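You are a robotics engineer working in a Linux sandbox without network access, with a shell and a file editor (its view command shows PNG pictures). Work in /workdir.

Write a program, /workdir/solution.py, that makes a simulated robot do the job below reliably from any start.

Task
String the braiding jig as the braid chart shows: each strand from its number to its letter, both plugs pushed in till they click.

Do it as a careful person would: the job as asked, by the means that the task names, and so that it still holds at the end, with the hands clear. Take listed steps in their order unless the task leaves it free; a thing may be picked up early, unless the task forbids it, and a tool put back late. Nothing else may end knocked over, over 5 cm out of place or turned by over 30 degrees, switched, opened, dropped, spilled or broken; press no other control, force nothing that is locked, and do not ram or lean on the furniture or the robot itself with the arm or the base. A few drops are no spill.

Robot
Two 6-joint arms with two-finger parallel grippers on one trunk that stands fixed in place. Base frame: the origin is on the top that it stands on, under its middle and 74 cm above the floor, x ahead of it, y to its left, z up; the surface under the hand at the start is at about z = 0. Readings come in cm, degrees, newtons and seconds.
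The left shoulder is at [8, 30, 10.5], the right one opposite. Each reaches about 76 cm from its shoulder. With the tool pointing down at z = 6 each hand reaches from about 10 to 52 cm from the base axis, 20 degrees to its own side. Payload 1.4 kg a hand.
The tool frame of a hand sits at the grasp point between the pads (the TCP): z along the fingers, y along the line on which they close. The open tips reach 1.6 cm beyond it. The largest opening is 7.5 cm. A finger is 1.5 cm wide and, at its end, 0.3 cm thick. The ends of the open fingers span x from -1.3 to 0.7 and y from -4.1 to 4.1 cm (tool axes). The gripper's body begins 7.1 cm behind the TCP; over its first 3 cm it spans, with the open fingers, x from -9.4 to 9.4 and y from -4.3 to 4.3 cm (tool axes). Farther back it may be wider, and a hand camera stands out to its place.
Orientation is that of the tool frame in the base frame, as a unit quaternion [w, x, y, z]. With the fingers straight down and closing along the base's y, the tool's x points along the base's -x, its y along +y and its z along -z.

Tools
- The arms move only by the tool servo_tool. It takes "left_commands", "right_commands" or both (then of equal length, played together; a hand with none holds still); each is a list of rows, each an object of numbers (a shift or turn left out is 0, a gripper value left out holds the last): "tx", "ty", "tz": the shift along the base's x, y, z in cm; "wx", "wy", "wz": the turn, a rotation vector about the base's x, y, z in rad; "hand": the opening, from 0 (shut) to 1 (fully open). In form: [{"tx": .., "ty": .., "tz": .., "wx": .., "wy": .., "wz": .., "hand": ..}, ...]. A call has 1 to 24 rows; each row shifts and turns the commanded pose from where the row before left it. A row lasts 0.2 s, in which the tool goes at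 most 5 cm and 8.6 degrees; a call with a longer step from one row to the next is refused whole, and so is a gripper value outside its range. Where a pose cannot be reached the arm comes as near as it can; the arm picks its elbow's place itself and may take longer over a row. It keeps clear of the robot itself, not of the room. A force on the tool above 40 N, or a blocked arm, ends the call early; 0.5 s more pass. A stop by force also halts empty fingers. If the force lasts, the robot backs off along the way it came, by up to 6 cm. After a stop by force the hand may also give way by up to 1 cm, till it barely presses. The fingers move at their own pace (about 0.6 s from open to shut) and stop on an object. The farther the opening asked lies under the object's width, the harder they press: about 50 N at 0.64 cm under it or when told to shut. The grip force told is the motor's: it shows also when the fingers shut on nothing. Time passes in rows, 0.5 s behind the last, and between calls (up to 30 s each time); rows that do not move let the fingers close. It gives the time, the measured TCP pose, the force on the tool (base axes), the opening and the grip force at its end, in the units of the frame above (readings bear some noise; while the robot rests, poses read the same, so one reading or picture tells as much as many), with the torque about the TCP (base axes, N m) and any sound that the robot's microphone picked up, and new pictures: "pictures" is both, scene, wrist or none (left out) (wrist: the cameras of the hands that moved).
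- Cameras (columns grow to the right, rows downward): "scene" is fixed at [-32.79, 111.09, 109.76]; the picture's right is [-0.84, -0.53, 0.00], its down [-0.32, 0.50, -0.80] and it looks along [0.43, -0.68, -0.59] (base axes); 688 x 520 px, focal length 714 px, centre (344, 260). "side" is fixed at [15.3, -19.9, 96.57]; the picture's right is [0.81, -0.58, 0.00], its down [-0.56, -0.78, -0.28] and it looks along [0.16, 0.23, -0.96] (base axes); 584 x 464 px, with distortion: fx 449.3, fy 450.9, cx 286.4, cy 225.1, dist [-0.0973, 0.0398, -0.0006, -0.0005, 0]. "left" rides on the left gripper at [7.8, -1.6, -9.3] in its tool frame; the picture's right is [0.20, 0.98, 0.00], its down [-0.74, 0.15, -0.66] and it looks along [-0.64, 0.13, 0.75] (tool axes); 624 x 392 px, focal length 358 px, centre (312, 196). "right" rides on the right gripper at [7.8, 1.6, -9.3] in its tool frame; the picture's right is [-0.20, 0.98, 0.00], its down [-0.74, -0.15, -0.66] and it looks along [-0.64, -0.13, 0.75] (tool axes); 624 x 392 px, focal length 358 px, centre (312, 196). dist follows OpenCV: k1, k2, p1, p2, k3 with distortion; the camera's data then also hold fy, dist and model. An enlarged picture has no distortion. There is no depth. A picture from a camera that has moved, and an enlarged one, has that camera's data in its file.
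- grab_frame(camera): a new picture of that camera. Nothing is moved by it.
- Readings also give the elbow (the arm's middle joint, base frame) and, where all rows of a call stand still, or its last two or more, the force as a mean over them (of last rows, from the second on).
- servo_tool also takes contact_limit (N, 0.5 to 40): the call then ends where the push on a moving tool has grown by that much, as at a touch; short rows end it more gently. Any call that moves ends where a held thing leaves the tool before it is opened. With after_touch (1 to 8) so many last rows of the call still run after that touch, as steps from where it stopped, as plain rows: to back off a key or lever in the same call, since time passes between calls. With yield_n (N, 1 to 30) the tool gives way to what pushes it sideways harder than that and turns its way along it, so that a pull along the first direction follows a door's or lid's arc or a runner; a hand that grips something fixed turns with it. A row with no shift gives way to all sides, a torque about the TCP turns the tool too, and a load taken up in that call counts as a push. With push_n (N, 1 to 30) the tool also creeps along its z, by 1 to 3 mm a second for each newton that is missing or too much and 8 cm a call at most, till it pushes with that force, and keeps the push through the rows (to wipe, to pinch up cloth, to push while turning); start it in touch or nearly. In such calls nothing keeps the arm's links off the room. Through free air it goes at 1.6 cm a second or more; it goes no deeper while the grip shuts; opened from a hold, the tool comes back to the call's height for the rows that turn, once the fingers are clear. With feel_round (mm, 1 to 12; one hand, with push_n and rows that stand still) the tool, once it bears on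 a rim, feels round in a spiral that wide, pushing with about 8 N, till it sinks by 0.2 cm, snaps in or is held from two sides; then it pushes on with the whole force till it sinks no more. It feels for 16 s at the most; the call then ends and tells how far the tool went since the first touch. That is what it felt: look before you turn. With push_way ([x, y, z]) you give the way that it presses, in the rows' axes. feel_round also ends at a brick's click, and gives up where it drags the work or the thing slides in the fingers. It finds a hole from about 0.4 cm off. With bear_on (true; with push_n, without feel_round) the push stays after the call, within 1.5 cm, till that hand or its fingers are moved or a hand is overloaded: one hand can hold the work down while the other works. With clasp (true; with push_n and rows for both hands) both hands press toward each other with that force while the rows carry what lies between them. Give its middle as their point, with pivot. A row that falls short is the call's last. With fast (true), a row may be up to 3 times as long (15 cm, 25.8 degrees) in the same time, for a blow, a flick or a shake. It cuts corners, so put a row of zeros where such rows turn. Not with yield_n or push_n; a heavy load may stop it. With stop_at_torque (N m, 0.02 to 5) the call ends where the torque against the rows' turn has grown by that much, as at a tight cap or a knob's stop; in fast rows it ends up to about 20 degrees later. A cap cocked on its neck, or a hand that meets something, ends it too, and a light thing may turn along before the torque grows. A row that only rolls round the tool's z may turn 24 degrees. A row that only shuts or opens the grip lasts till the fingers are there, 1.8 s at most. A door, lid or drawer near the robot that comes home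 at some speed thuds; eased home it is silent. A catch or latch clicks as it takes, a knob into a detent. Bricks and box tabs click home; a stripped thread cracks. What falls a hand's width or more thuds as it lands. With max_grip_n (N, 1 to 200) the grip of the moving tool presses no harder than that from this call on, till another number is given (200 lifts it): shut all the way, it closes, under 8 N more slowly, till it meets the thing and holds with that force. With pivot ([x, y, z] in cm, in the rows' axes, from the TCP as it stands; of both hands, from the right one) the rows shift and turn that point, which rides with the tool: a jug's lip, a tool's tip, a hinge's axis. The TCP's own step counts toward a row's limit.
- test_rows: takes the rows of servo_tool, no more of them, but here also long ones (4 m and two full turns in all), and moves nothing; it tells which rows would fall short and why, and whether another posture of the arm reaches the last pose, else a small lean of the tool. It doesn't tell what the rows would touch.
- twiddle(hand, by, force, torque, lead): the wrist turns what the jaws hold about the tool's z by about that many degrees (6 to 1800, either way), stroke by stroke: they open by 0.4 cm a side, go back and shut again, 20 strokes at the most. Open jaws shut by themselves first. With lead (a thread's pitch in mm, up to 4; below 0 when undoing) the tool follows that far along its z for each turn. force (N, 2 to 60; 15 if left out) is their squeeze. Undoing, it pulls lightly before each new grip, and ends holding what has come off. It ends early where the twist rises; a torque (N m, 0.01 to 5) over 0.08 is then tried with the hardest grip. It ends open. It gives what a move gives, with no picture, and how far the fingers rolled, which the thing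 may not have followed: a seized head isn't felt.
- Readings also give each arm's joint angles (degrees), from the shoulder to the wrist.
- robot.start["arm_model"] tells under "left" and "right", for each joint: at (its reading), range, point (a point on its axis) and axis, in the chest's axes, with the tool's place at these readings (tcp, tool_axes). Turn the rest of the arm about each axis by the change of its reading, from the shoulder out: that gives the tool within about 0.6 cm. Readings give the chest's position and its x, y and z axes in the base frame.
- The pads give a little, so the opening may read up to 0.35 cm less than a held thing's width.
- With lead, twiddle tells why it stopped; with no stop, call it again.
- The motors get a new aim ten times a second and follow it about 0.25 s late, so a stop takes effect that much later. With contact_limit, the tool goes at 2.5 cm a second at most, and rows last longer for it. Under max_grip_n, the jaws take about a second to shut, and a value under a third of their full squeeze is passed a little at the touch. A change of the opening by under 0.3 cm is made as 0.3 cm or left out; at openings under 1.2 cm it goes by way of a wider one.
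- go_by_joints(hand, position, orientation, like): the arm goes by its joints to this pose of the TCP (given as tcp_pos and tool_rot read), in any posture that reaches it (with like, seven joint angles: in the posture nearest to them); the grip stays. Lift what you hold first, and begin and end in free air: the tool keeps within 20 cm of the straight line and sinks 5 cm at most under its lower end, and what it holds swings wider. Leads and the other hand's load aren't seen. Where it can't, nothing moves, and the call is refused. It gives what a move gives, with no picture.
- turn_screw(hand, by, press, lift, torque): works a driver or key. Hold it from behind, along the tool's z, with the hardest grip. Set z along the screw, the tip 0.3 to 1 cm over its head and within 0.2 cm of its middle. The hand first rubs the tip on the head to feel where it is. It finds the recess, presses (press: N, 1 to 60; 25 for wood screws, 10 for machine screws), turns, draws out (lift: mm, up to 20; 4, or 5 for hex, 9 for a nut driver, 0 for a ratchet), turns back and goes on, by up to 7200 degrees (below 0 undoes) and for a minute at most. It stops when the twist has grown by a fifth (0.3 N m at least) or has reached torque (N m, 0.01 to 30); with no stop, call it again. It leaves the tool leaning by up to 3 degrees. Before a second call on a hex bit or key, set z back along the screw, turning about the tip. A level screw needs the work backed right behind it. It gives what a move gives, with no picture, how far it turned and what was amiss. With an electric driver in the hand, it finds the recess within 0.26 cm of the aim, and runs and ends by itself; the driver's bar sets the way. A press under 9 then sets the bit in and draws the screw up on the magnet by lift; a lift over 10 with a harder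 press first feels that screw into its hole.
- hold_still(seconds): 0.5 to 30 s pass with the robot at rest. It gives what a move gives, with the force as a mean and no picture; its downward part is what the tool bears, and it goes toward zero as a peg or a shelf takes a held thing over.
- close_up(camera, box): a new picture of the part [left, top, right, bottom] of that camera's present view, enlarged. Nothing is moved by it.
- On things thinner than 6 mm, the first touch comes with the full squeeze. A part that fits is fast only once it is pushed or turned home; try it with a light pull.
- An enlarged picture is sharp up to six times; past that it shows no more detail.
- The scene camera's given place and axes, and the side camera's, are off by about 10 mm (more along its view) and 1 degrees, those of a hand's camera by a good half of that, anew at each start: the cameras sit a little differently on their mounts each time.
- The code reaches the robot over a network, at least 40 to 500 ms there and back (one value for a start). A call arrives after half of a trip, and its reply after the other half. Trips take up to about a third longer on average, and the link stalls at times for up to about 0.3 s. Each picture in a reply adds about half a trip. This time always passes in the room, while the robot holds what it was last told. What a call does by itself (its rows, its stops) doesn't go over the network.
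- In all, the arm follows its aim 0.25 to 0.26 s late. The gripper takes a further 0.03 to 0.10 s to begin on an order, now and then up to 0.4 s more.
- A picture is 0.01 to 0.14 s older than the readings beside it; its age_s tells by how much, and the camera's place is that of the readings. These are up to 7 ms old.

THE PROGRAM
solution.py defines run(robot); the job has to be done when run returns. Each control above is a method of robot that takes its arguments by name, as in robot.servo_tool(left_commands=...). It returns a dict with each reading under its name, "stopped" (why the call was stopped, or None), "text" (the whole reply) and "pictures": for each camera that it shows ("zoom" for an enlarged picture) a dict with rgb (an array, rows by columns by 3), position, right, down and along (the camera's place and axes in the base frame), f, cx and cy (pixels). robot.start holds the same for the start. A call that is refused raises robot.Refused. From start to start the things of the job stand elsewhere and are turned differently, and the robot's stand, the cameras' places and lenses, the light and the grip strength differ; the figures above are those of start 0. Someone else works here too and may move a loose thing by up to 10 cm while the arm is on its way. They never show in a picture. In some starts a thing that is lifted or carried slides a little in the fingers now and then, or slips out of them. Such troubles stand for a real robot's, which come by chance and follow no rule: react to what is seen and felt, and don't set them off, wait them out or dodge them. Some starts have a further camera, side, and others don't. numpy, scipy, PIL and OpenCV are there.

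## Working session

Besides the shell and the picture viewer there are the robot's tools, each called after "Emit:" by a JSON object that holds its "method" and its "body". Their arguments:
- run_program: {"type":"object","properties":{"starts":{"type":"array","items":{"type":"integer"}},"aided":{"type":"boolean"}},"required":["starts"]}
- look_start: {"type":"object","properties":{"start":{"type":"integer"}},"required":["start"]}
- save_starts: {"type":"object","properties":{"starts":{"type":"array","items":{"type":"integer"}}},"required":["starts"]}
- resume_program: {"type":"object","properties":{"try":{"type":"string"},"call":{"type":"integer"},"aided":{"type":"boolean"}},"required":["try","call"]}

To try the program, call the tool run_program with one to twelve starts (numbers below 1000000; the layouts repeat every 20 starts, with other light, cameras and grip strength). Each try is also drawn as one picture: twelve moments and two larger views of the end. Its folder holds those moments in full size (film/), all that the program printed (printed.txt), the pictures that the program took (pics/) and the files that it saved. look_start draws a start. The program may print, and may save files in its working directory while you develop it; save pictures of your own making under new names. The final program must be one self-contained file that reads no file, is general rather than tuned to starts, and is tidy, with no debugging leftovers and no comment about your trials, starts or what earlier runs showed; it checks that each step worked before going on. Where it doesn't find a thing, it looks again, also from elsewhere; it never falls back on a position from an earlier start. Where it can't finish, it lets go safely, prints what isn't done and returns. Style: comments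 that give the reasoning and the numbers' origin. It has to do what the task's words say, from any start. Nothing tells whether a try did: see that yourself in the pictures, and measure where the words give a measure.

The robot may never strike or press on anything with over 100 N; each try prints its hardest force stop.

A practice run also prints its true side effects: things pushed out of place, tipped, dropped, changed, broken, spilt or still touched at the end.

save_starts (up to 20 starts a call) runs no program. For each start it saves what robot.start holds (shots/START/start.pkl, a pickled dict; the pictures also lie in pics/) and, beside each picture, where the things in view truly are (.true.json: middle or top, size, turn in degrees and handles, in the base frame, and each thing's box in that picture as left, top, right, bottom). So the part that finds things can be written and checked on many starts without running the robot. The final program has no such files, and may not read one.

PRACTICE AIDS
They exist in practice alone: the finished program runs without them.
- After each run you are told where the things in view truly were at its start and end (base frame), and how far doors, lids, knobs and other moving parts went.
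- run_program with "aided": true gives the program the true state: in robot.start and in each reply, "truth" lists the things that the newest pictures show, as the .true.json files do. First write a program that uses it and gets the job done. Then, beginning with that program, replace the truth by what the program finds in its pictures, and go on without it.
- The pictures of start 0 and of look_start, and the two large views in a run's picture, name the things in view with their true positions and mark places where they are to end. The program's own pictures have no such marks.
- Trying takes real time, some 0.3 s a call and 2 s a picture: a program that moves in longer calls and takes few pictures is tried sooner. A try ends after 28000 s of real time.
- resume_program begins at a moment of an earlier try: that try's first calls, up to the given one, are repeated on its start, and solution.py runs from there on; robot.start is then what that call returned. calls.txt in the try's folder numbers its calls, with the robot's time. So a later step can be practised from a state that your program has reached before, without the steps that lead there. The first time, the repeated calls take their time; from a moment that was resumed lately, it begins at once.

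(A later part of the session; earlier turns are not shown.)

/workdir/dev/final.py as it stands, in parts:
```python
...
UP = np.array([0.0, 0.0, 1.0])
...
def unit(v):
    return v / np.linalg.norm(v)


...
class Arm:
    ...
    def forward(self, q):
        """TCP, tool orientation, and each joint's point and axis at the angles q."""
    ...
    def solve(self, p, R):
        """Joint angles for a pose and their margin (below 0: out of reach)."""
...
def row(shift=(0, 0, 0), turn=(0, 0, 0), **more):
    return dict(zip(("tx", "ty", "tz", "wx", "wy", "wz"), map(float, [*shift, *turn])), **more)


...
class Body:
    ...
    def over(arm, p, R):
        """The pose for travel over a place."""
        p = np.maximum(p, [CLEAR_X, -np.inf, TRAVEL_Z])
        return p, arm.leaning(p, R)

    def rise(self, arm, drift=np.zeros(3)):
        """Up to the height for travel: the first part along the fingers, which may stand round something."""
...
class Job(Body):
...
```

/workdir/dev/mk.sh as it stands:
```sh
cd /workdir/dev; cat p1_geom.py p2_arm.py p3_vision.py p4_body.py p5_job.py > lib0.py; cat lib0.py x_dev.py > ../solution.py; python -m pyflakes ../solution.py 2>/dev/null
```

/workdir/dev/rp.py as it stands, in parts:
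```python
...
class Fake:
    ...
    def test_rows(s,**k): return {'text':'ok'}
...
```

Emit:
{"method": "run_program", "body": {"starts": [4210,4211,4212,4213,4214,4215,4216,4217,4218,4219]}}

```text
start 4210: the program ran to its end; ended at 466 s after 241 calls; force stops 0; side effects: none; picture: runs/031_start4210/film.png
truly, at the start (base frame, cm): orange strand middle [26.5, 9.1, 0.4]; orange cord plug middle [15.2, 3.8, 0.7], turned -66.0 degrees; orange cord plug middle [38.6, 12.5, 0.7], turned -75.0 degrees; green strand middle [49.0, -30.2, 0.4]; green cord plug middle [36.5, -29.2, 0.7], turned -92.0 degrees; green cord plug middle [61.6, -30.1, 0.7], turned -92.0 degrees; blue strand middle [27.6, 17.3, 0.4]; blue cord plug middle [15.1, 15.6, 0.7], turned -85.0 degrees; blue cord plug middle [40.1, 17.8, 0.7], turned -85.0 degrees; yellow strand middle [26.6, -17.2, 0.4]; yellow cord plug middle [15.5, -11.4, 0.6], turned -116.0 degrees; yellow cord plug middle [38.3, -21.6, 0.6], turned -112.0 degrees; round bead middle [37.5, 38.5, 0.9], turned -73.0 degrees; hex bead middle [30.5, 38.5, 0.8], turned -5.0 degrees; brass stopper middle [37.5, 45.5, 0.8], turned 90.0 degrees; hex bead middle [44.5, 45.5, 0.8], turned -39.0 degrees
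truly, at the end (base frame, cm): orange strand middle [41.0, -5.2, 2.6]; orange cord plug middle [43.5, 5.4, 3.3], turned 180.0 degrees; orange cord plug middle [35.5, -14.4, 3.3], turned 179.0 degrees; green strand middle [43.6, -4.0, 2.6]; green cord plug middle [43.5, -14.4, 3.3], turned 0.0 degrees; green cord plug middle [39.5, 5.4, 3.3], turned 0.0 degrees; blue strand middle [35.6, -5.0, 2.3]; blue cord plug middle [35.5, 5.3, 3.3], turned 180.0 degrees; blue cord plug middle [31.5, -14.4, 3.3], turned 180.0 degrees; yellow strand middle [36.8, -3.8, 2.5]; yellow cord plug middle [39.5, -14.4, 3.3], turned 1.0 degrees; yellow cord plug middle [31.5, 5.4, 3.3], turned 0.0 degrees; hex bead middle [30.5, 38.5, 0.8], turned -5.0 degrees; round bead middle [37.5, 38.5, 0.9], turned -73.0 degrees; round bead middle [30.5, 45.5, 0.9], turned 29.0 degrees; brass stopper middle [37.5, 45.5, 0.8], turned 90.0 degrees
All eight plugs have clicked into the sockets that the chart shows.

start 4211: the program ran to its end; ended at 556 s after 301 calls; force stops 0; side effects: none; picture: runs/031_start4211/film.png
truly, at the start (base frame, cm): orange strand middle [23.5, 19.0, 0.4]; orange cord plug middle [11.0, 17.3, 0.7], turned -85.0 degrees; orange cord plug middle [36.0, 19.6, 0.7], turned -85.0 degrees; green strand middle [20.3, -13.1, 0.4]; green cord plug middle [8.0, -10.3, 0.7], turned -100.0 degrees; green cord plug middle [32.8, -14.7, 0.7], turned -100.0 degrees; blue strand middle [31.9, 27.5, 0.4]; blue cord plug middle [19.4, 27.1, 0.7], turned -91.0 degrees; blue cord plug middle [44.5, 26.7, 0.7], turned -91.0 degrees; yellow strand middle [30.8, -19.5, 0.4]; yellow cord plug middle [18.3, -21.4, 0.7], turned -79.0 degrees; yellow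 cord plug middle [43.0, -16.6, 0.7], turned -79.0 degrees; round bead middle [32.5, 43.5, 0.9], turned -73.0 degrees; hex bead middle [25.5, 43.5, 0.8], turned -5.0 degrees; hex bead middle [39.5, 50.5, 0.8], turned -39.0 degrees; brass stopper middle [32.5, 50.5, 0.8], turned 90.0 degrees
truly, at the end (base frame, cm): orange strand middle [35.8, -0.1, 2.5]; orange cord plug middle [38.5, 10.4, 3.3], turned -180.0 degrees; orange cord plug middle [30.5, -9.4, 3.3], turned 180.0 degrees; green strand middle [38.6, 1.0, 2.6]; green cord plug middle [38.5, -9.4, 3.3], turned -1.0 degrees; green cord plug middle [34.5, 10.4, 3.3], turned 1.0 degrees; blue strand middle [30.4, 0.2, 2.4]; blue cord plug middle [30.5, 10.4, 3.3], turned -179.0 degrees; blue cord plug middle [26.5, -9.4, 3.3], turned 180.0 degrees; yellow strand middle [31.9, 1.2, 2.4]; yellow cord plug middle [34.5, -9.4, 3.3], turned -1.0 degrees; yellow cord plug middle [26.5, 10.4, 3.3], turned 0.0 degrees; hex bead middle [25.5, 43.5, 0.8], turned -5.0 degrees; round bead middle [32.5, 43.5, 0.9], turned -73.0 degrees; round bead middle [25.5, 50.5, 0.9], turned 29.0 degrees; brass stopper middle [32.5, 50.5, 0.8], turned 90.0 degrees
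All eight plugs have clicked into the sockets that the chart shows.

start 4212: the program ran to its end; ended at 619 s after 476 calls; force stops 0; side effects: none; picture: runs/031_start4212/film.png
truly, at the start (base frame, cm): orange strand middle [28.2, 18.1, 0.4]; orange cord plug middle [15.7, 19.7, 0.7], turned -102.0 degrees; orange cord plug middle [40.8, 16.4, 0.7], turned -93.0 degrees; green strand middle [25.8, -27.1, 0.4]; green cord plug middle [14.2, -22.3, 0.7], turned -109.0 degrees; green cord plug middle [37.9, -30.7, 0.7], turned -109.0 degrees; blue strand middle [18.0, 15.8, 0.4]; blue cord plug middle [5.5, 14.8, 0.6], turned -87.0 degrees; blue cord plug middle [30.6, 15.2, 0.6], turned -92.0 degrees; yellow strand middle [19.6, -16.9, 0.4]; yellow cord plug middle [7.0, -16.2, 0.7], turned -91.0 degrees; yellow cord plug middle [32.2, -16.5, 0.7], turned -91.0 degrees; round bead middle [27.5, 43.5, 0.9], turned -73.0 degrees; hex bead middle [34.5, 50.5, 0.8], turned -39.0 degrees; hex bead middle [20.5, 43.5, 0.8], turned -5.0 degrees; brass stopper middle [27.5, 50.5, 0.8], turned 90.0 degrees
truly, at the end (base frame, cm): orange strand middle [30.9, -0.2, 2.5]; orange cord plug middle [33.5, 10.3, 3.3], turned 180.0 degrees; orange cord plug middle [25.5, -9.4, 3.3], turned 180.0 degrees; green strand middle [33.6, 1.0, 2.5]; green cord plug middle [33.5, -9.3, 3.3], turned 0.0 degrees; green cord plug middle [29.5, 10.4, 3.3], turned 0.0 degrees; blue strand middle [21.7, 1.1, 2.3]; blue cord plug middle [21.5, -9.4, 3.3], turned 0.0 degrees; blue cord plug middle [25.5, 10.4, 3.3], turned 0.0 degrees; yellow strand middle [27.0, 1.2, 2.4]; yellow cord plug middle [29.5, -9.4, 3.3], turned 0.0 degrees; yellow cord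 plug middle [21.5, 10.4, 3.2], turned 0.0 degrees; round bead middle [27.5, 43.5, 0.9], turned -73.0 degrees; hex bead middle [20.5, 43.5, 0.8], turned -5.0 degrees; brass stopper middle [27.5, 50.5, 0.8], turned 90.0 degrees; round bead middle [20.5, 50.5, 0.9], turned 29.0 degrees
All eight plugs have clicked into the sockets that the chart shows.

start 4213: the program ran to its end; ended at 561 s after 265 calls; force stops 0; side effects: none; picture: runs/031_start4213/film.png
truly, at the start (base frame, cm): orange strand middle [32.3, 12.0, 0.4]; orange cord plug middle [20.5, 7.8, 0.7], turned -71.0 degrees; orange cord plug middle [44.6, 14.5, 0.7], turned -78.0 degrees; green strand middle [37.7, -33.0, 0.4]; green cord plug middle [25.3, -30.8, 0.7], turned -98.0 degrees; green cord plug middle [50.2, -34.1, 0.7], turned -98.0 degrees; blue strand middle [27.0, 13.8, 0.5]; blue cord plug middle [14.8, 17.2, 0.7], turned -109.0 degrees; blue cord plug middle [39.1, 10.3, 0.7], turned -101.0 degrees; yellow strand middle [37.6, -24.7, 0.4]; yellow cord plug middle [25.1, -23.4, 0.7], turned -94.0 degrees; yellow cord plug middle [50.2, -25.0, 0.7], turned -94.0 degrees; round bead middle [37.5, 38.5, 0.9], turned -73.0 degrees; brass stopper middle [37.5, 45.5, 0.8], turned 90.0 degrees; hex bead middle [44.5, 45.5, 0.8], turned -39.0 degrees; bead leaflet middle [63.9, 56.5, 13.3], turned -90.0 degrees
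truly, at the end (base frame, cm): orange strand middle [40.8, -5.1, 2.4]; orange cord plug middle [43.5, 5.3, 3.3], turned -180.0 degrees; orange cord plug middle [35.5, -14.3, 3.2], turned 179.0 degrees; green strand middle [43.6, -4.0, 2.5]; green cord plug middle [43.5, -14.3, 3.3], turned 0.0 degrees; green cord plug middle [39.5, 5.4, 3.3], turned 1.0 degrees; blue strand middle [35.5, -5.1, 2.3]; blue cord plug middle [35.5, 5.3, 3.3], turned -179.0 degrees; blue cord plug middle [31.5, -14.4, 3.3], turned 180.0 degrees; yellow strand middle [36.9, -3.9, 2.4]; yellow cord plug middle [39.5, -14.4, 3.3], turned 0.0 degrees; yellow cord plug middle [31.5, 5.4, 3.3], turned 0.0 degrees; hex bead middle [44.5, 45.5, 0.8], turned -39.0 degrees
All eight plugs have clicked into the sockets that the chart shows.

start 4214: the program ran to its end; ended at 558 s after 328 calls; force stops 0; side effects: none; picture: runs/031_start4214/film.png
truly, at the start (base frame, cm): orange strand middle [28.9, 17.7, 0.4]; orange cord plug middle [16.5, 20.1, 0.7], turned -104.0 degrees; orange cord plug middle [41.0, 14.3, 0.7], turned -103.0 degrees; green strand middle [23.5, -28.1, 0.4]; green cord plug middle [12.8, -21.5, 0.7], turned -119.0 degrees; green cord plug middle [34.8, -33.8, 0.7], turned -119.0 degrees; blue strand middle [36.8, 18.4, 0.5]; blue cord plug middle [24.2, 17.8, 0.7], turned -89.0 degrees; blue cord plug middle [49.4, 18.0, 0.6], turned -89.0 degrees; yellow strand middle [35.3, -22.6, 0.4]; yellow cord plug middle [23.6, -17.9, 0.7], turned -110.0 degrees; yellow cord plug middle [47.3, -26.4, 0.7], turned -110.0 degrees; round bead middle [37.5, 38.5, 0.9], turned -73.0 degrees; brass stopper middle [37.5, 45.5, 0.8], turned 90.0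 degrees; hex bead middle [44.5, 45.5, 0.8], turned -39.0 degrees; braid chart middle [64.1, -4.0, 13.3], turned -90.0 degrees
truly, at the end (base frame, cm): orange strand middle [40.9, -5.2, 2.5]; orange cord plug middle [43.5, 5.4, 3.3], turned 180.0 degrees; orange cord plug middle [35.5, -14.4, 3.3], turned 180.0 degrees; green strand middle [43.7, -4.0, 2.5]; green cord plug middle [43.5, -14.4, 3.3], turned 0.0 degrees; green cord plug middle [39.5, 5.3, 3.2], turned 0.0 degrees; blue strand middle [35.6, -5.0, 2.4]; blue cord plug middle [35.5, 5.3, 3.3], turned 180.0 degrees; blue cord plug middle [31.5, -14.4, 3.3], turned 180.0 degrees; yellow strand middle [37.0, -3.8, 2.5]; yellow cord plug middle [39.5, -14.4, 3.3], turned 1.0 degrees; yellow cord plug middle [31.5, 5.4, 3.2], turned 0.0 degrees
All eight plugs have clicked into the sockets that the chart shows.

start 4215: the program ran to its end; ended at 679 s after 372 calls; force stops 0; side effects: none; picture: runs/031_start4215/film.png
truly, at the start (base frame, cm): orange strand middle [23.8, 21.0, 0.6]; orange cord plug middle [12.4, 15.5, 0.7], turned 118.0 degrees; orange cord plug middle [34.4, 27.7, 0.7], turned 120.0 degrees; green strand middle [29.4, -22.3, 0.4]; green cord plug middle [17.2, -19.5, 0.7], turned -100.0 degrees; green cord plug middle [41.9, -24.0, 0.7], turned -100.0 degrees; blue strand middle [31.0, 25.9, 0.4]; blue cord plug middle [18.9, 29.4, 0.7], turned -108.0 degrees; blue cord plug middle [42.7, 21.4, 0.7], turned -109.0 degrees; yellow strand middle [33.2, -13.6, 0.4]; yellow cord plug middle [21.1, -9.9, 0.7], turned -104.0 degrees; yellow cord plug middle [45.5, -16.1, 0.7], turned -104.0 degrees; braid chart middle [58.9, 5.5, 13.3], turned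 -90.0 degrees; round bead middle [25.5, 55.5, 0.9], turned 29.0 degrees; bead leaflet middle [58.9, 66.5, 13.3], turned -90.0 degrees
truly, at the end (base frame, cm): orange strand middle [33.4, 6.0, 2.5]; orange cord plug middle [38.5, 15.4, 3.3], turned -1.0 degrees; orange cord plug middle [30.5, -4.4, 3.3], turned 0.0 degrees; green strand middle [38.5, 5.9, 2.4]; green cord plug middle [38.5, -4.4, 3.3], turned -1.0 degrees; green cord plug middle [34.5, 15.3, 3.3], turned 0.0 degrees; blue strand middle [30.8, 5.0, 3.1]; blue cord plug middle [30.6, 15.4, 3.3], turned 180.0 degrees; blue cord plug middle [26.5, -4.4, 3.3], turned -178.0 degrees; yellow strand middle [32.0, 6.3, 2.8]; yellow cord plug middle [34.5, -4.4, 3.3], turned 0.0 degrees; yellow cord plug middle [26.5, 15.3, 3.2], turned 0.0 degrees; hex bead middle [25.5, 48.5, 0.8], turned -5.0 degrees; round bead middle [32.5, 48.5, 0.9], turned -73.0 degrees; round bead middle [25.5, 55.5, 0.9], turned 29.0 degrees; brass stopper middle [32.5, 55.5, 0.8], turned 90.0 degrees
All eight plugs have clicked into the sockets that the chart shows.

start 4216: the program ran to its end; ended at 997 s after 2263 calls; force stops 0; side effects: none; picture: runs/031_start4216/film.png
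truly, at the start (base frame, cm): orange strand middle [24.0, 15.4, 0.4]; orange cord plug middle [11.4, 14.7, 0.7], turned -89.0 degrees; orange cord plug middle [36.5, 15.0, 0.7], turned -89.0 degrees; green strand middle [26.8, -17.2, 0.4]; green cord plug middle [15.9, -11.0, 0.6], turned -117.0 degrees; green cord plug middle [38.4, -22.1, 0.6], turned -115.0 degrees; blue strand middle [37.0, 21.7, 0.4]; blue cord plug middle [24.5, 23.0, 0.7], turned -98.0 degrees; blue cord plug middle [49.4, 19.3, 0.7], turned -98.0 degrees; yellow strand middle [26.1, -24.9, 0.4]; yellow cord plug middle [13.9, -21.7, 0.7], turned -102.0 degrees; yellow cord plug middle [38.5, -26.9, 0.7], turned -102.0 degrees; round bead middle [37.5, 38.5, 0.9], turned -73.0 degrees; hex bead middle [30.5, 38.5, 0.8], turned -5.0 degrees; brass stopper middle [37.5, 45.5, 0.8], turned 90.0 degrees; hex bead middle [44.5, 45.5, 0.8], turned -39.0 degrees
truly, at the end (base frame, cm): orange strand middle [40.9, -5.2, 3.2]; orange cord plug middle [43.5, 5.4, 3.3], turned -180.0 degrees; orange cord plug middle [35.5, -14.4, 3.3], turned -180.0 degrees; green strand middle [41.8, -4.4, 2.4]; green cord plug middle [43.5, -14.4, 3.3], turned -1.0 degrees; green cord plug middle [39.5, 5.4, 3.3], turned 0.0 degrees; blue strand middle [35.6, -5.0, 2.3]; blue cord plug middle [35.5, 5.4, 3.3], turned -179.0 degrees; blue cord plug middle [31.5, -14.4, 3.3], turned 180.0 degrees; yellow strand middle [36.9, -3.7, 2.7]; yellow cord plug middle [39.5, -14.3, 3.3], turned 0.0 degrees; yellow cord plug middle [31.5, 5.4, 3.3], turned 0.0 degrees; hex bead middle [30.5, 38.5, 0.8], turned -5.0 degrees; round bead middle [37.5, 38.5, 0.9], turned -73.0 degrees; braid chart middle [64.1, -5.2,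 13.3], turned -89.0 degrees
All eight plugs have clicked into the sockets that the chart shows.

start 4217: the program ran to its end; ended at 551 s after 270 calls; force stops 0; side effects: none; picture: runs/031_start4217/film.png
truly, at the start (base frame, cm): orange strand middle [29.7, 19.6, 0.5]; orange cord plug middle [17.1, 18.7, 0.6], turned -88.0 degrees; orange cord plug middle [42.3, 19.4, 0.7], turned -89.0 degrees; green strand middle [33.1, -29.5, 0.4]; green cord plug middle [20.6, -27.6, 0.7], turned -96.0 degrees; green cord plug middle [45.6, -30.3, 0.7], turned -96.0 degrees; blue strand middle [33.8, 20.5, 0.4]; blue cord plug middle [22.6, 26.2, 0.7], turned -119.0 degrees; blue cord plug middle [44.5, 13.8, 0.7], turned -119.0 degrees; yellow strand middle [35.6, -21.4, 0.4]; yellow cord plug middle [23.1, -21.2, 0.7], turned -88.0 degrees; yellow cord plug middle [48.2, -20.5, 0.7], turned -88.0 degrees; round bead middle [32.5, 43.5, 0.9], turned -73.0 degrees; hex bead middle [39.5, 50.5, 0.8], turned -39.0 degrees; round bead middle [25.5, 50.5, 0.9], turned 29.0 degrees; braid chart middle [59.0, 3.9, 13.3], turned -92.0 degrees
truly, at the end (base frame, cm): orange strand middle [35.9, -0.1, 2.4]; orange cord plug middle [38.5, 10.4, 3.3], turned -180.0 degrees; orange cord plug middle [30.5, -9.4, 3.3], turned 179.0 degrees; green strand middle [36.8, 1.3, 2.4]; green cord plug middle [38.5, -9.4, 3.3], turned 1.0 degrees; green cord plug middle [34.4, 10.4, 3.3], turned -2.0 degrees; blue strand middle [30.6, 0.0, 2.3]; blue cord plug middle [30.5, 10.4, 3.3], turned 180.0 degrees; blue cord plug middle [26.5, -9.4, 3.3], turned 179.0 degrees; yellow strand middle [31.9, 1.2, 2.5]; yellow cord plug middle [34.5, -9.4,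 3.3], turned 0.0 degrees; yellow cord plug middle [26.5, 10.3, 3.2], turned 0.0 degrees; round bead middle [32.5, 43.5, 0.9], turned -73.0 degrees; round bead middle [25.5, 50.5, 0.9], turned 29.0 degrees; hex bead middle [39.5, 50.5, 0.8], turned -39.0 degrees; braid chart middle [59.0, 3.9, 13.3], turned -92.0 degrees
All eight plugs have clicked into the sockets that the chart shows.

start 4218: the program ran to its end; ended at 695 s after 350 calls; force stops 0; side effects: none; picture: runs/031_start4218/film.png
truly, at the start (base frame, cm): orange strand middle [21.6, 18.4, 0.4]; orange cord plug middle [9.1, 16.6, 0.7], turned -84.0 degrees; orange cord plug middle [34.2, 19.1, 0.7], turned -84.0 degrees; green strand middle [26.8, -27.7, 0.4]; green cord plug middle [14.4, -30.0, 0.7], turned -77.0 degrees; green cord plug middle [38.9, -24.3, 0.7], turned -77.0 degrees; blue strand middle [28.6, 29.8, 0.4]; blue cord plug middle [17.8, 23.2, 0.7], turned -61.0 degrees; blue cord plug middle [39.8, 35.3, 0.7], turned -61.0 degrees; yellow strand middle [32.8, -17.2, 0.4]; yellow cord plug middle [20.3, -18.6, 0.7], turned -81.0 degrees; yellow cord plug middle [45.1, -14.6, 0.7], turned -81.0 degrees; round bead middle [32.5, 43.5, 0.9], turned -73.0 degrees; hex bead middle [25.5, 43.5, 0.8], turned -5.0 degrees; hex bead middle [39.5, 50.5, 0.8], turned -39.0 degrees; brass stopper middle [32.5, 50.5, 0.8], turned 90.0 degrees
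truly, at the end (base frame, cm): orange strand middle [35.8, -0.1, 2.5]; orange cord plug middle [38.5, 10.4, 3.3], turned 180.0 degrees; orange cord plug middle [30.5, -9.4, 3.3], turned 180.0 degrees; green strand middle [38.6, 1.0, 2.5]; green cord plug middle [38.5, -9.4, 3.3], turned 0.0 degrees; green cord plug middle [34.5, 10.4, 3.3], turned 0.0 degrees; blue strand middle [30.5, 0.0, 2.3]; blue cord plug middle [30.5, 10.4, 3.3], turned -180.0 degrees; blue cord plug middle [26.5, -9.4, 3.3], turned 179.0 degrees; yellow strand middle [31.9, 1.2, 2.5]; yellow cord plug middle [34.5, -9.4, 3.3], turned 1.0 degrees; yellow cord plug middle [26.5, 10.4, 3.3], turned 0.0 degrees; hex bead middle [25.5, 43.5, 0.8], turned -5.0 degrees; round bead middle [32.5, 43.5, 0.9], turned -73.0 degrees; round bead middle [25.5, 50.5, 0.9], turned 29.0 degrees; brass stopper middle [32.5, 50.5, 0.8], turned 90.0 degrees
All eight plugs have clicked into the sockets that the chart shows.

start 4219: the program ran to its end; ended at 633 s after 306 calls; force stops 0; side effects: none; picture: runs/031_start4219/film.png
truly, at the start (base frame, cm): orange strand middle [33.1, 12.1, 0.4]; orange cord plug middle [20.5, 11.7, 0.7], turned -91.0 degrees; orange cord plug middle [45.7, 11.3, 0.7], turned -91.0 degrees; green strand middle [34.9, -29.5, 0.4]; green cord plug middle [22.6, -26.9, 0.7], turned -99.0 degrees; green cord plug middle [47.4, -31.0, 0.7], turned -99.0 degrees; blue strand middle [29.4, 21.8, 0.4]; blue cord plug middle [18.0, 16.4, 0.7], turned -67.0 degrees; blue cord plug middle [41.1, 26.3, 0.7], turned -67.0 degrees; yellow strand middle [22.0, -22.9, 0.4]; yellow cord plug middle [10.8, -17.2, 0.7], turned -114.0 degrees; yellow cord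 plug middle [33.7, -27.5, 0.7], turned -114.0 degrees; round bead middle [32.5, 38.5, 0.9], turned -73.0 degrees; hex bead middle [39.5, 45.5, 0.8], turned -39.0 degrees; braid chart middle [59.4, -3.8, 13.3], turned -91.0 degrees; bead leaflet middle [58.9, 56.5, 13.3], turned -90.0 degrees
truly, at the end (base frame, cm): orange strand middle [35.8, -5.1, 2.4]; orange cord plug middle [38.5, 5.3, 3.3], turned 180.0 degrees; orange cord plug middle [30.5, -14.4, 3.3], turned 180.0 degrees; green strand middle [38.6, -4.0, 2.6]; green cord plug middle [38.5, -14.3, 3.3], turned -1.0 degrees; green cord plug middle [34.5, 5.4, 3.3], turned 1.0 degrees; blue strand middle [30.5, -5.0, 2.3]; blue cord plug middle [30.5, 5.4, 3.3], turned -180.0 degrees; blue cord plug middle [26.5, -14.4, 3.3], turned 180.0 degrees; yellow strand middle [31.9, -3.8, 2.4]; yellow cord plug middle [34.5, -14.4, 3.3], turned 1.0 degrees; yellow cord plug middle [26.5, 5.4, 3.3], turned 0.0 degrees; round bead middle [32.5, 38.5, 0.9], turned -73.0 degrees; bead leaflet middle [58.9, 56.5, 13.3], turned -90.0 degrees; braid chart middle [59.4, -3.8, 13.3], turned -91.0 degrees
All eight plugs have clicked into the sockets that the chart shows.
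```

```bash
cd /workdir; md5sum solution.py dev/final.py; for d in runs/030_start* runs/031_start*; do echo $(basename $d) $(awk '{c[$4]++} END{for(k in c) printf "%s=%d ",k,c[k]}' $d/calls.txt); done; awk '$4=="test_rows"{n++; if(n==1){a=$1;t=$2}; next} {if(n>40) print "test_rows x" n, "from call", a, "at", t, "s"; n=0}' runs/031_start4216/calls.txt; ls runs/031_start4216/film
```

```text
91f4bdc3b863876c2d8772e01ffe69db  solution.py
91f4bdc3b863876c2d8772e01ffe69db  dev/final.py
030_start4200 close_up=34 test_rows=27 servo_tool=231
030_start4201 close_up=32 test_rows=26 servo_tool=212
030_start4202 close_up=36 test_rows=47 servo_tool=229
030_start4203 close_up=32 test_rows=30 servo_tool=215
030_start4204 close_up=32 test_rows=17 servo_tool=199
030_start4205 close_up=32 test_rows=16 servo_tool=195
030_start4206 close_up=32 test_rows=34 servo_tool=200
030_start4207 close_up=32 test_rows=16 servo_tool=196
030_start4208 close_up=34 test_rows=98 servo_tool=274
030_start4209 close_up=33 test_rows=18 servo_tool=207
031_start4210 close_up=32 test_rows=16 servo_tool=193
031_start4211 close_up=32 test_rows=41 servo_tool=228
031_start4212 close_up=34 test_rows=186 servo_tool=256
031_start4213 close_up=32 test_rows=20 servo_tool=213
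031_start4214 close_up=36 test_rows=56 servo_tool=236
031_start4215 close_up=36 test_rows=60 servo_tool=276
031_start4216 close_up=37 test_rows=1920 servo_tool=306
031_start4217 close_up=32 test_rows=29 servo_tool=209
031_start4218 close_up=36 test_rows=80 servo_tool=234
031_start4219 close_up=34 test_rows=48 servo_tool=224
test_rows x93 from call 109 at 201.4 s
test_rows x93 from call 204 at 221.1 s
test_rows x93 from call 299 at 241.0 s
test_rows x93 from call 394 at 260.6 s
test_rows x70 from call 489 at 280.0 s
test_rows x70 from call 561 at 295.0 s
test_rows x70 from call 633 at 309.8 s
test_rows x70 from call 705 at 324.4 s
test_rows x93 from call 785 at 345.8 s
test_rows x93 from call 880 at 365.4 s
test_rows x93 from call 975 at 384.9 s
test_rows x93 from call 1070 at 404.9 s
test_rows x70 from call 1165 at 424.5 s
test_rows x70 from call 1237 at 439.9 s
test_rows x70 from call 1309 at 455.4 s
test_rows x70 from call 1381 at 470.3 s
test_rows x93 from call 1461 at 492.1 s
test_rows x93 from call 1556 at 512.1 s
test_rows x93 from call 1651 at 532.1 s
test_rows x93 from call 1746 at 552.2 s
test_rows x70 from call 1841 at 572.8 s
test_rows x70 from call 1913 at 588.6 s
test_rows x70 from call 1985 at 604.0 s
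00_0s.png
01_39s.png
02_87s.png
03_127s.png
04_182s.png
05_249s.png
06_339s.png
07_462s.png
08_631s.png
09_737s.png
10_864s.png
11_997s.png
```

View /workdir/runs/031_start4216/film.png

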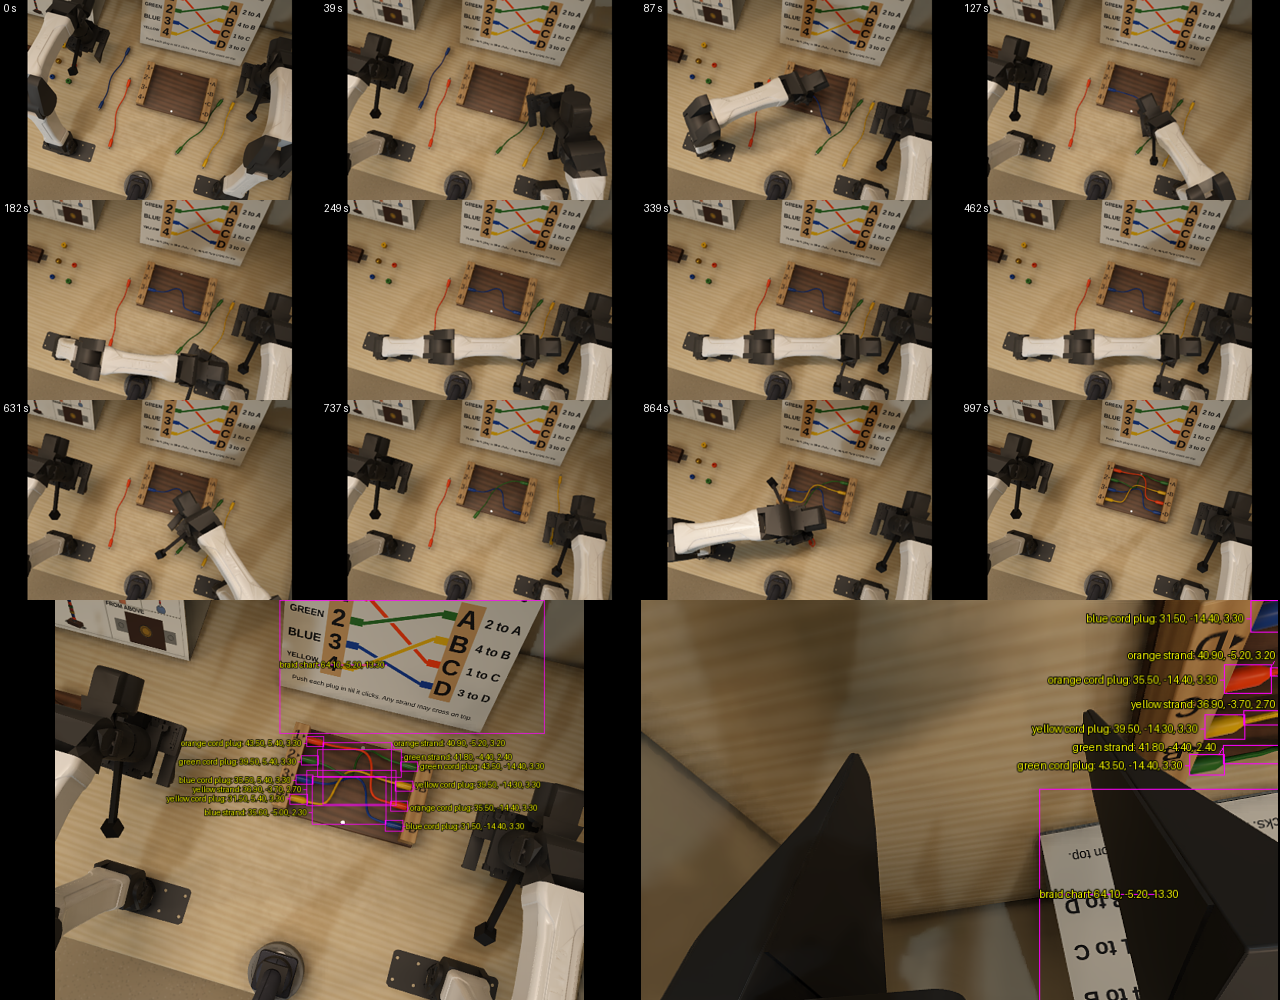

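```bash
cd /workdir/dev; cp final.py final_v031.py; cp p4_body.py p4_body.v031; cp p5_job.py p5_job.v031; sh mk.sh; sed -n 88,112p ../runs/031_start4216/calls.txt | tr '\n' ';'; grep -n "DBG" p4_body.py | cut -c1-200
```

```text
88 176.7 s servo_tool;89 178.5 s servo_tool;90 181.8 s test_rows;91 183.4 s servo_tool;92 183.5 s close_up;93 185.3 s servo_tool;94 185.4 s close_up;95 187.5 s servo_tool;96 190.8 s servo_tool;97 191.8 s servo_tool;98 191.9 s close_up;99 193.4 s servo_tool;100 194.2 s servo_tool;101 195.2 s servo_tool;102 196.0 s servo_tool;103 196.8 s servo_tool;104 197.7 s servo_tool;105 198.5 s servo_tool;106 199.3 s servo_tool;107 200.1 s servo_tool;108 200.9 s servo_tool;109 201.4 s test_rows;110 201.6 s test_rows;111 201.7 s test_rows;112 201.9 s test_rows;75:            note("  ", arm.name[0], "to", path(1.0)[0], "err", arm.p - path(1.0)[0], np.degrees(rotvec(arm.R @ path(1.0)[1].T)), level=2)  #DBG
126:        note("test", text[:110])  #DBG
```

Emit:
{"method": "run_program", "body": {"starts": [4216,4208]}}

```text
start 4216: the program ran to its end; ended at 578 s after 319 calls; force stops 0; side effects: none; picture: runs/032_start4216/film.png
truly, at the start (base frame, cm): orange strand middle [24.0, 15.4, 0.4]; orange cord plug middle [11.4, 14.7, 0.7], turned -89.0 degrees; orange cord plug middle [36.5, 15.0, 0.7], turned -89.0 degrees; green strand middle [26.8, -17.2, 0.4]; green cord plug middle [15.9, -11.0, 0.6], turned -117.0 degrees; green cord plug middle [38.4, -22.1, 0.6], turned -115.0 degrees; blue strand middle [37.0, 21.7, 0.4]; blue cord plug middle [24.5, 23.0, 0.7], turned -98.0 degrees; blue cord plug middle [49.4, 19.3, 0.7], turned -98.0 degrees; yellow strand middle [26.1, -24.9, 0.4]; yellow cord plug middle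 [13.9, -21.7, 0.7], turned -102.0 degrees; yellow cord plug middle [38.5, -26.9, 0.7], turned -102.0 degrees; round bead middle [37.5, 38.5, 0.9], turned -73.0 degrees; hex bead middle [30.5, 38.5, 0.8], turned -5.0 degrees; brass stopper middle [37.5, 45.5, 0.8], turned 90.0 degrees; hex bead middle [44.5, 45.5, 0.8], turned -39.0 degrees
truly, at the end (base frame, cm): orange strand middle [40.8, -5.1, 2.5]; orange cord plug middle [43.5, 5.4, 3.3], turned -180.0 degrees; orange cord plug middle [35.5, -14.4, 3.3], turned 179.0 degrees; green strand middle [43.6, -4.0, 2.6]; green cord plug middle [43.5, -14.3, 3.3], turned -1.0 degrees; green cord plug middle [39.5, 5.4, 3.3], turned 0.0 degrees; blue strand middle [35.6, -5.0, 2.3]; blue cord plug middle [35.5, 5.4, 3.3], turned -179.0 degrees; blue cord plug middle [31.5, -14.4, 3.3], turned 180.0 degrees; yellow strand middle [36.8, -3.9, 2.5]; yellow cord plug middle [39.5, -14.4, 3.3], turned 0.0 degrees; yellow cord plug middle [31.5, 5.4, 3.3], turned 0.0 degrees; hex bead middle [30.5, 38.5, 0.8], turned -5.0 degrees; round bead middle [37.5, 38.5, 0.9], turned -73.0 degrees; braid chart middle [64.1, -5.2, 13.3], turned -89.0 degrees
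All eight plugs have clicked into the sockets that the chart shows.
seated 8 {'blue': 2, 'yellow': 3, 'orange': 2, 'green': 3}

start 4208: the program ran to its end; ended at 740 s after 348 calls; force stops 0; side effects: none; picture: runs/032_start4208/film.png
truly, at the start (base frame, cm): orange strand middle [27.9, 13.3, 0.4]; orange cord plug middle [15.5, 15.2, 0.7], turned -101.0 degrees; orange cord plug middle [40.2, 10.4, 0.7], turned -101.0 degrees; green strand middle [28.0, -26.4, 0.4]; green cord plug middle [15.6, -24.6, 0.7], turned -94.0 degrees; green cord plug middle [40.6, -27.2, 0.7], turned -95.0 degrees; blue strand middle [34.0, 23.5, 0.4]; blue cord plug middle [21.5, 24.0, 0.7], turned -95.0 degrees; blue cord plug middle [46.5, 21.9, 0.7], turned -95.0 degrees; yellow strand middle [26.9, -27.1, 0.5]; yellow cord plug middle [14.5, -29.6, 0.6], turned -77.0 degrees; yellow cord plug middle [38.9, -23.4, 0.6], turned -75.0 degrees; round bead middle [37.5, 38.5, 0.9], turned -73.0 degrees; hex bead middle [30.5, 38.5, 0.8], turned -5.0 degrees; brass stopper middle [37.5, 45.5, 0.8], turned 90.0 degrees; hex bead middle [44.5, 45.5, 0.8], turned -39.0 degrees
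truly, at the end (base frame, cm): orange strand middle [41.0, -5.2, 2.8]; orange cord plug middle [43.6, 5.4, 3.3], turned -178.0 degrees; orange cord plug middle [35.5, -14.3, 3.2], turned -178.0 degrees; green strand middle [43.7, -4.0, 2.7]; green cord plug middle [43.5, -14.4, 3.3], turned -1.0 degrees; green cord plug middle [39.5, 5.4, 3.3], turned 1.0 degrees; blue strand middle [33.9, -4.6, 4.6]; blue cord plug middle [35.6, 5.3, 3.2], turned -178.0 degrees; blue cord plug middle [31.5, -14.4, 3.3], turned -179.0 degrees; yellow strand middle [37.1, -3.7, 3.1]; yellow cord plug middle [39.5, -14.4, 3.3], turned 0.0 degrees; yellow cord plug middle [31.5, 5.4, 3.3], turned 0.0 degrees; hex bead middle [30.5, 38.5, 0.8], turned -5.0 degrees; round bead middle [37.5, 38.5, 0.9], turned -73.0 degrees; round bead middle [30.5, 45.5, 0.9], turned 29.0 degrees; brass stopper middle [37.5, 45.5, 0.8], turned 90.0 degrees
All eight plugs have clicked into the sockets that the chart shows.
seated 8 {'blue': 3, 'yellow': 3, 'orange': 2, 'green': 2}
```

```bash
cd /workdir/dev; cat final.py > ../solution.py; cat >> ../solution.py <<'E'


def run(robot):
    np.set_printoptions(precision=1, suppress=True, linewidth=200)
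    import pickle
    from types import SimpleNamespace
    start = dict(robot.start)
    print('arm_model' in start)
    pickle.dump(start, open('start.pkl', 'wb'))
    class P:
        Refused = robot.Refused
        def __getattr__(s, n):
            def f(**k):
                o = getattr(robot, n)(**k)
                print(n, [l for l in o['text'].split('\n') if not l.startswith(('right_', 'chest', 'clock', 'left_tool', 'left_torque', 'left_grip', 'left_elbow', 'right joints'))])
                return o
            return f
    p = P(); p.start = start
    j = Job(p); a = j.arms[0]
    print(a.p, a.R[:, 2], a.R[:, 0], np.degrees(a.q), a.width, j.arms[1].p)
    for i in range(2):
        print('over', j.over(a, a.p, a.R)[0], a.solve(*j.over(a, a.p, a.R))[1])
        try: j.rise(a)
        except Setback as e: print('SETBACK', e)
    robot.grab_frame(camera='scene')
E
```

```text
(no output)
```

Emit:
{"method": "resume_program", "body": {"try": "031_start4216", "call": 97}}

```text
start 4216: the program ran to its end; ended at 194 s after 3 calls; force stops 0; side effects: strand yellow a is still touched; picture: runs/033_start4216/film.png
truly, at the start (base frame, cm): orange strand middle [24.0, 15.4, 0.4]; orange cord plug middle [11.4, 14.7, 0.7], turned -89.0 degrees; orange cord plug middle [36.5, 15.0, 0.7], turned -89.0 degrees; green strand middle [26.8, -17.2, 0.4]; green cord plug middle [15.9, -11.0, 0.6], turned -117.0 degrees; green cord plug middle [38.4, -22.1, 0.6], turned -115.0 degrees; blue strand middle [37.0, 21.7, 0.4]; blue cord plug middle [24.5, 23.0, 0.7], turned -98.0 degrees; blue cord plug middle [49.4, 19.3, 0.7], turned -98.0 degrees; yellow strand middle [26.1, -24.9, 0.4]; yellow cord plug middle [13.9, -21.7, 0.7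], turned -102.0 degrees; yellow cord plug middle [38.5, -26.9, 0.7], turned -102.0 degrees; round bead middle [37.5, 38.5, 0.9], turned -73.0 degrees; hex bead middle [30.5, 38.5, 0.8], turned -5.0 degrees; brass stopper middle [37.5, 45.5, 0.8], turned 90.0 degrees; hex bead middle [44.5, 45.5, 0.8], turned -39.0 degrees
truly, at the end (base frame, cm): orange strand middle [24.0, 15.4, 0.4]; orange cord plug middle [11.4, 14.7, 0.7], turned -89.0 degrees; orange cord plug middle [36.5, 15.0, 0.7], turned -89.0 degrees; green strand middle [26.8, -17.2, 0.4]; green cord plug middle [15.8, -11.1, 0.7], turned -118.0 degrees; green cord plug middle [38.4, -22.1, 0.7], turned -115.0 degrees; blue strand middle [35.6, -5.0, 2.3]; blue cord plug middle [35.5, 5.4, 3.3], turned -179.0 degrees; blue cord plug middle [31.5, -14.4, 3.2], turned -180.0 degrees; yellow strand middle [26.1, -24.7, 0.4]; yellow cord plug middle [14.0, -21.4, 0.7], turned -102.0 degrees; yellow cord plug middle [38.5, -26.9, 0.7], turned -102.0 degrees; braid chart middle [64.1, -5.2, 13.3], turned -89.0 degrees
True
[ 15.  -20.8   2.2] [-0.  -0.2 -1. ] [-1.   0.2  0. ] [74.1 57.  44.5 69.3 85.4 65.6] 1.19 [ 26.7 -30.4  14.3]
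over [ 21.  -20.8  12.5] 22.113339893087307
servo_tool ['left_tcp_pos: [14.98, -20.8, 2.25]', 'left_ft_force: [-0.1, 0.9, 0.7]', 'left_joint angles: [74.1, 57.0, 0.0, 44.5, 69.4, 85.4, 65.6]', 'left hand out of reach, approached as far as the arm can: row 2 (row 2: the arm would meet the other arm; short by 1.1 cm and 0.0 degrees)', "left joints allow a turn about the tool's z of: [20.0, 0.0]", 'stops so far: 1']
SETBACK the left hand did not get there: out of reach
over [ 21.  -20.8  12.5] 22.140653793947294
servo_tool ['left_tcp_pos: [14.98, -20.81, 2.25]', 'left_ft_force: [-0.1, 1.0, 0.8]', 'left_joint angles: [74.1, 57.0, 0.0, 44.5, 69.4, 85.4, 65.6]', 'left hand out of reach, approached as far as the arm can: row 1 (row 1: the arm would meet the other arm; short by 0.4 cm and 0.0 degrees)', "left joints allow a turn about the tool's z of: [20.0, 0.0]", 'stops so far: 1']
SETBACK the left hand did not get there: out of reach
```

```bash
cd /workdir/dev; cat ../runs/*/notes.txt | grep -o "the [a-z ]* would [a-z ]*" | sort | uniq -c | sort -rn | head; cat final.py > ../solution.py; cat >> ../solution.py <<'E'


def run(robot):
    np.set_printoptions(precision=1, suppress=True, linewidth=200)
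    j = Job(robot); a = j.arms[0]; b = j.arms[1]
    def test(name, steps, hand):
        rows = [row(np.array(s, float), hand=hand) for s in steps]
        print(name, hand, robot.test_rows(left_commands=rows)['text'][:150].replace('\n', ' '))
    away = unit((a.p - b.points[0]) * [1, 1, 0])
    up = -a.R[:, 2]
    test('stay', [(0, 0, 0)], 0.0)
    test('up', [0.5 * up] * 7, 0.0)
    for name, d in (('away', away), ('+x', np.array([1., 0, 0])), ('+y', np.array([0, 1., 0]))):
        for rise in (0.15, 0.5):
            for hand in (0.0, 0.35):
                test(f'{name} {rise}', [0.5 * d + rise * UP] * 6 + [up] * 4 + [(1, 0, 1.5)] * 3, hand)
E
```

```text
   5097 the arm would meet the robot
    271 the arm would meet the other arm
```

Emit:
{"method": "resume_program", "body": {"try": "031_start4216", "call": 97}}

```text
start 4216: the program ran to its end; ended at 193 s after 14 calls; force stops 0; side effects: strand yellow a is still touched; picture: runs/034_start4216/film.png
truly, at the start (base frame, cm): orange strand middle [24.0, 15.4, 0.4]; orange cord plug middle [11.4, 14.7, 0.7], turned -89.0 degrees; orange cord plug middle [36.5, 15.0, 0.7], turned -89.0 degrees; green strand middle [26.8, -17.2, 0.4]; green cord plug middle [15.9, -11.0, 0.6], turned -117.0 degrees; green cord plug middle [38.4, -22.1, 0.6], turned -115.0 degrees; blue strand middle [37.0, 21.7, 0.4]; blue cord plug middle [24.5, 23.0, 0.7], turned -98.0 degrees; blue cord plug middle [49.4, 19.3, 0.7], turned -98.0 degrees; yellow strand middle [26.1, -24.9, 0.4]; yellow cord plug middle [13.9, -21.7, 0.7], turned -102.0 degrees; yellow cord plug middle [38.5, -26.9, 0.7], turned -102.0 degrees; round bead middle [37.5, 38.5, 0.9], turned -73.0 degrees; hex bead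 middle [30.5, 38.5, 0.8], turned -5.0 degrees; brass stopper middle [37.5, 45.5, 0.8], turned 90.0 degrees; hex bead middle [44.5, 45.5, 0.8], turned -39.0 degrees
truly, at the end (base frame, cm): orange strand middle [24.0, 15.4, 0.4]; orange cord plug middle [11.4, 14.7, 0.7], turned -89.0 degrees; orange cord plug middle [36.5, 15.0, 0.7], turned -89.0 degrees; green strand middle [26.8, -17.2, 0.4]; green cord plug middle [15.8, -11.1, 0.7], turned -118.0 degrees; green cord plug middle [38.4, -22.1, 0.7], turned -115.0 degrees; blue strand middle [35.6, -5.0, 2.3]; blue cord plug middle [35.5, 5.4, 3.3], turned -179.0 degrees; blue cord plug middle [31.5, -14.4, 3.2], turned -180.0 degrees; yellow strand middle [26.1, -24.7, 0.4]; yellow cord plug middle [14.0, -21.4, 0.7], turned -102.0 degrees; yellow cord plug middle [38.5, -26.9, 0.7], turned -102.0 degrees; braid chart middle [64.1, -5.2, 13.3], turned -89.0 degrees
stay 0.0 every row is in reach
up 0.0 every row is in reach
away 0.15 0.0 left hand would fall short: row 1, 2, 3, 4, 5, 6, 12, 13 (row 1: the arm would meet the other arm; short by 0.5 cm and 0.0 degrees; no clear posture r
away 0.15 0.35 left hand would fall short: row 1, 2, 3, 4, 5, 6, 12, 13 (row 1: the arm would meet the other arm; short by 0.5 cm and 0.0 degrees; no clear posture r
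away 0.5 0.0 left hand would fall short: row 1, 2, 3, 4, 5, 6, 12, 13 (row 1: the arm would meet the other arm; short by 0.7 cm and 0.0 degrees; no clear posture r
away 0.5 0.35 left hand would fall short: row 1, 2, 3, 4, 5, 6, 12, 13 (row 1: the arm would meet the other arm; short by 0.7 cm and 0.0 degrees; no clear posture r
+x 0.15 0.0 left hand would fall short: row 1, 2, 3, 4, 5, 6, 12, 13 (row 1: the arm would meet the other arm; short by 0.5 cm and 0.0 degrees; no clear posture r
+x 0.15 0.35 left hand would fall short: row 1, 2, 3, 4, 5, 6, 12, 13 (row 1: the arm would meet the other arm; short by 0.5 cm and 0.0 degrees; no clear posture r
+x 0.5 0.0 left hand would fall short: row 1, 2, 3, 4, 5, 6, 12, 13 (row 1: the arm would meet the other arm; short by 0.7 cm and 0.0 degrees; no clear posture r
+x 0.5 0.35 left hand would fall short: row 1, 2, 3, 4, 5, 6, 12, 13 (row 1: the arm would meet the other arm; short by 0.7 cm and 0.0 degrees; no clear posture r
+y 0.15 0.0 left hand would fall short: row 1, 2, 3, 4, 5, 6, 12, 13 (row 1: the arm would meet the other arm; short by 0.3 cm and 0.0 degrees; another posture of
+y 0.15 0.35 left hand would fall short: row 1, 2, 3, 4, 5, 6, 12, 13 (row 1: the arm would meet the other arm; short by 0.3 cm and 0.0 degrees; another posture of
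+y 0.5 0.0 left hand would fall short: row 1, 2, 3, 4, 5, 6, 12, 13 (row 1: the arm would meet the other arm; short by 0.5 cm and 0.0 degrees; no clear posture r
+y 0.5 0.35 left hand would fall short: row 1, 2, 3, 4, 5, 6, 12, 13 (row 1: the arm would meet the other arm; short by 0.5 cm and 0.0 degrees; no clear posture r
```

```bash
cd /workdir/dev; cat final.py > ../solution.py; cat >> ../solution.py <<'E'


def run(robot):
    np.set_printoptions(precision=1, suppress=True, linewidth=200)
    j = Job(robot); a = j.arms[0]; b = j.arms[1]
    robot.close_up(camera='scene', box=[380, 260, 688, 492])
    def probe(name, first):
        ok = []
        for d in itertools.product((-1, 0, 1), repeat=3):
            if any(d) and d[2] >= 0:
                t = robot.test_rows(right_commands=[row(first), row()], left_commands=[row(), row(np.array(d) * 1.0)])['text']
                if 'short' not in t: ok.append(d)
        print(name, ok)
    probe('as is', (0, 0, 0)); probe('right up 8', (0, 0, 8)); probe('right out', (5, -5, 0)); probe('right far', (15, -3, 8))
    print(np.round(a.forward(a.q)[2], 1).tolist()); print(np.round(b.forward(b.q)[2], 1).tolist())
    print('cam', a.p + a.R @ [7.8, -1.6, -9.3], b.p + b.R @ [7.8, 1.6, -9.3])
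E
```

```text
(no output)
```

Emit:
{"method": "resume_program", "body": {"try": "031_start4216", "call": 97}}

```text
start 4216: the program ran to its end; ended at 199 s after 69 calls; force stops 0; side effects: strand yellow a is still touched; picture: runs/035_start4216/film.png
truly, at the start (base frame, cm): orange strand middle [24.0, 15.4, 0.4]; orange cord plug middle [11.4, 14.7, 0.7], turned -89.0 degrees; orange cord plug middle [36.5, 15.0, 0.7], turned -89.0 degrees; green strand middle [26.8, -17.2, 0.4]; green cord plug middle [15.9, -11.0, 0.6], turned -117.0 degrees; green cord plug middle [38.4, -22.1, 0.6], turned -115.0 degrees; blue strand middle [37.0, 21.7, 0.4]; blue cord plug middle [24.5, 23.0, 0.7], turned -98.0 degrees; blue cord plug middle [49.4, 19.3, 0.7], turned -98.0 degrees; yellow strand middle [26.1, -24.9, 0.4]; yellow cord plug middle [13.9, -21.7, 0.7], turned -102.0 degrees; yellow cord plug middle [38.5, -26.9, 0.7], turned -102.0 degrees; round bead middle [37.5, 38.5, 0.9], turned -73.0 degrees; hex bead middle [30.5, 38.5, 0.8], turned -5.0 degrees; brass stopper middle [37.5, 45.5, 0.8], turned 90.0 degrees; hex bead middle [44.5, 45.5, 0.8], turned -39.0 degrees
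truly, at the end (base frame, cm): orange strand middle [24.0, 15.4, 0.4]; orange cord plug middle [11.4, 14.7, 0.7], turned -89.0 degrees; orange cord plug middle [36.5, 15.0, 0.7], turned -89.0 degrees; green strand middle [26.8, -17.2, 0.4]; green cord plug middle [15.8, -11.1, 0.7], turned -118.0 degrees; green cord plug middle [38.4, -22.1, 0.7], turned -115.0 degrees; blue strand middle [35.6, -5.0, 2.3]; blue cord plug middle [35.5, 5.4, 3.3], turned -179.0 degrees; blue cord plug middle [31.5, -14.4, 3.2], turned -180.0 degrees; yellow strand middle [26.1, -24.7, 0.4]; yellow cord plug middle [14.0, -21.4, 0.7], turned -102.0 degrees; yellow cord plug middle [38.5, -26.9, 0.7], turned -102.0 degrees; braid chart middle [64.1, -5.2, 13.3], turned -89.0 degrees
as is [(-1, -1, 0), (-1, -1, 1), (-1, 0, 0), (-1, 0, 1), (-1, 1, 0), (-1, 1, 1), (0, -1, 0), (0, 0, 1)]
right up 8 []
right out [(-1, -1, 0), (-1, -1, 1), (-1, 0, 0), (-1, 0, 1), (-1, 1, 0), (-1, 1, 1), (0, -1, 0), (0, -1, 1), (0, 0, 1), (0, 1, 0), (0, 1, 1), (1, -1, 0), (1, -1, 1), (1, 0, 0), (1, 0, 1), (1, 1, 0), (1, 1, 1)]
right far []
[[6.0, 30.0, 6.4], [6.5, 28.1, 10.5], [12.6, 6.8, 24.9], [19.5, -17.5, 25.9], [20.9, -22.3, 19.2], [19.7, -19.2, 15.1]]
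[[6.0, -30.0, 6.4], [8.0, -30.0, 10.5], [1.3, -30.0, 36.0], [26.4, -30.2, 38.8], [31.7, -30.3, 32.3], [28.5, -30.3, 28.0]]
cam [  7.3 -19.5  11.7] [ 17.2 -28.8  21.9]
```

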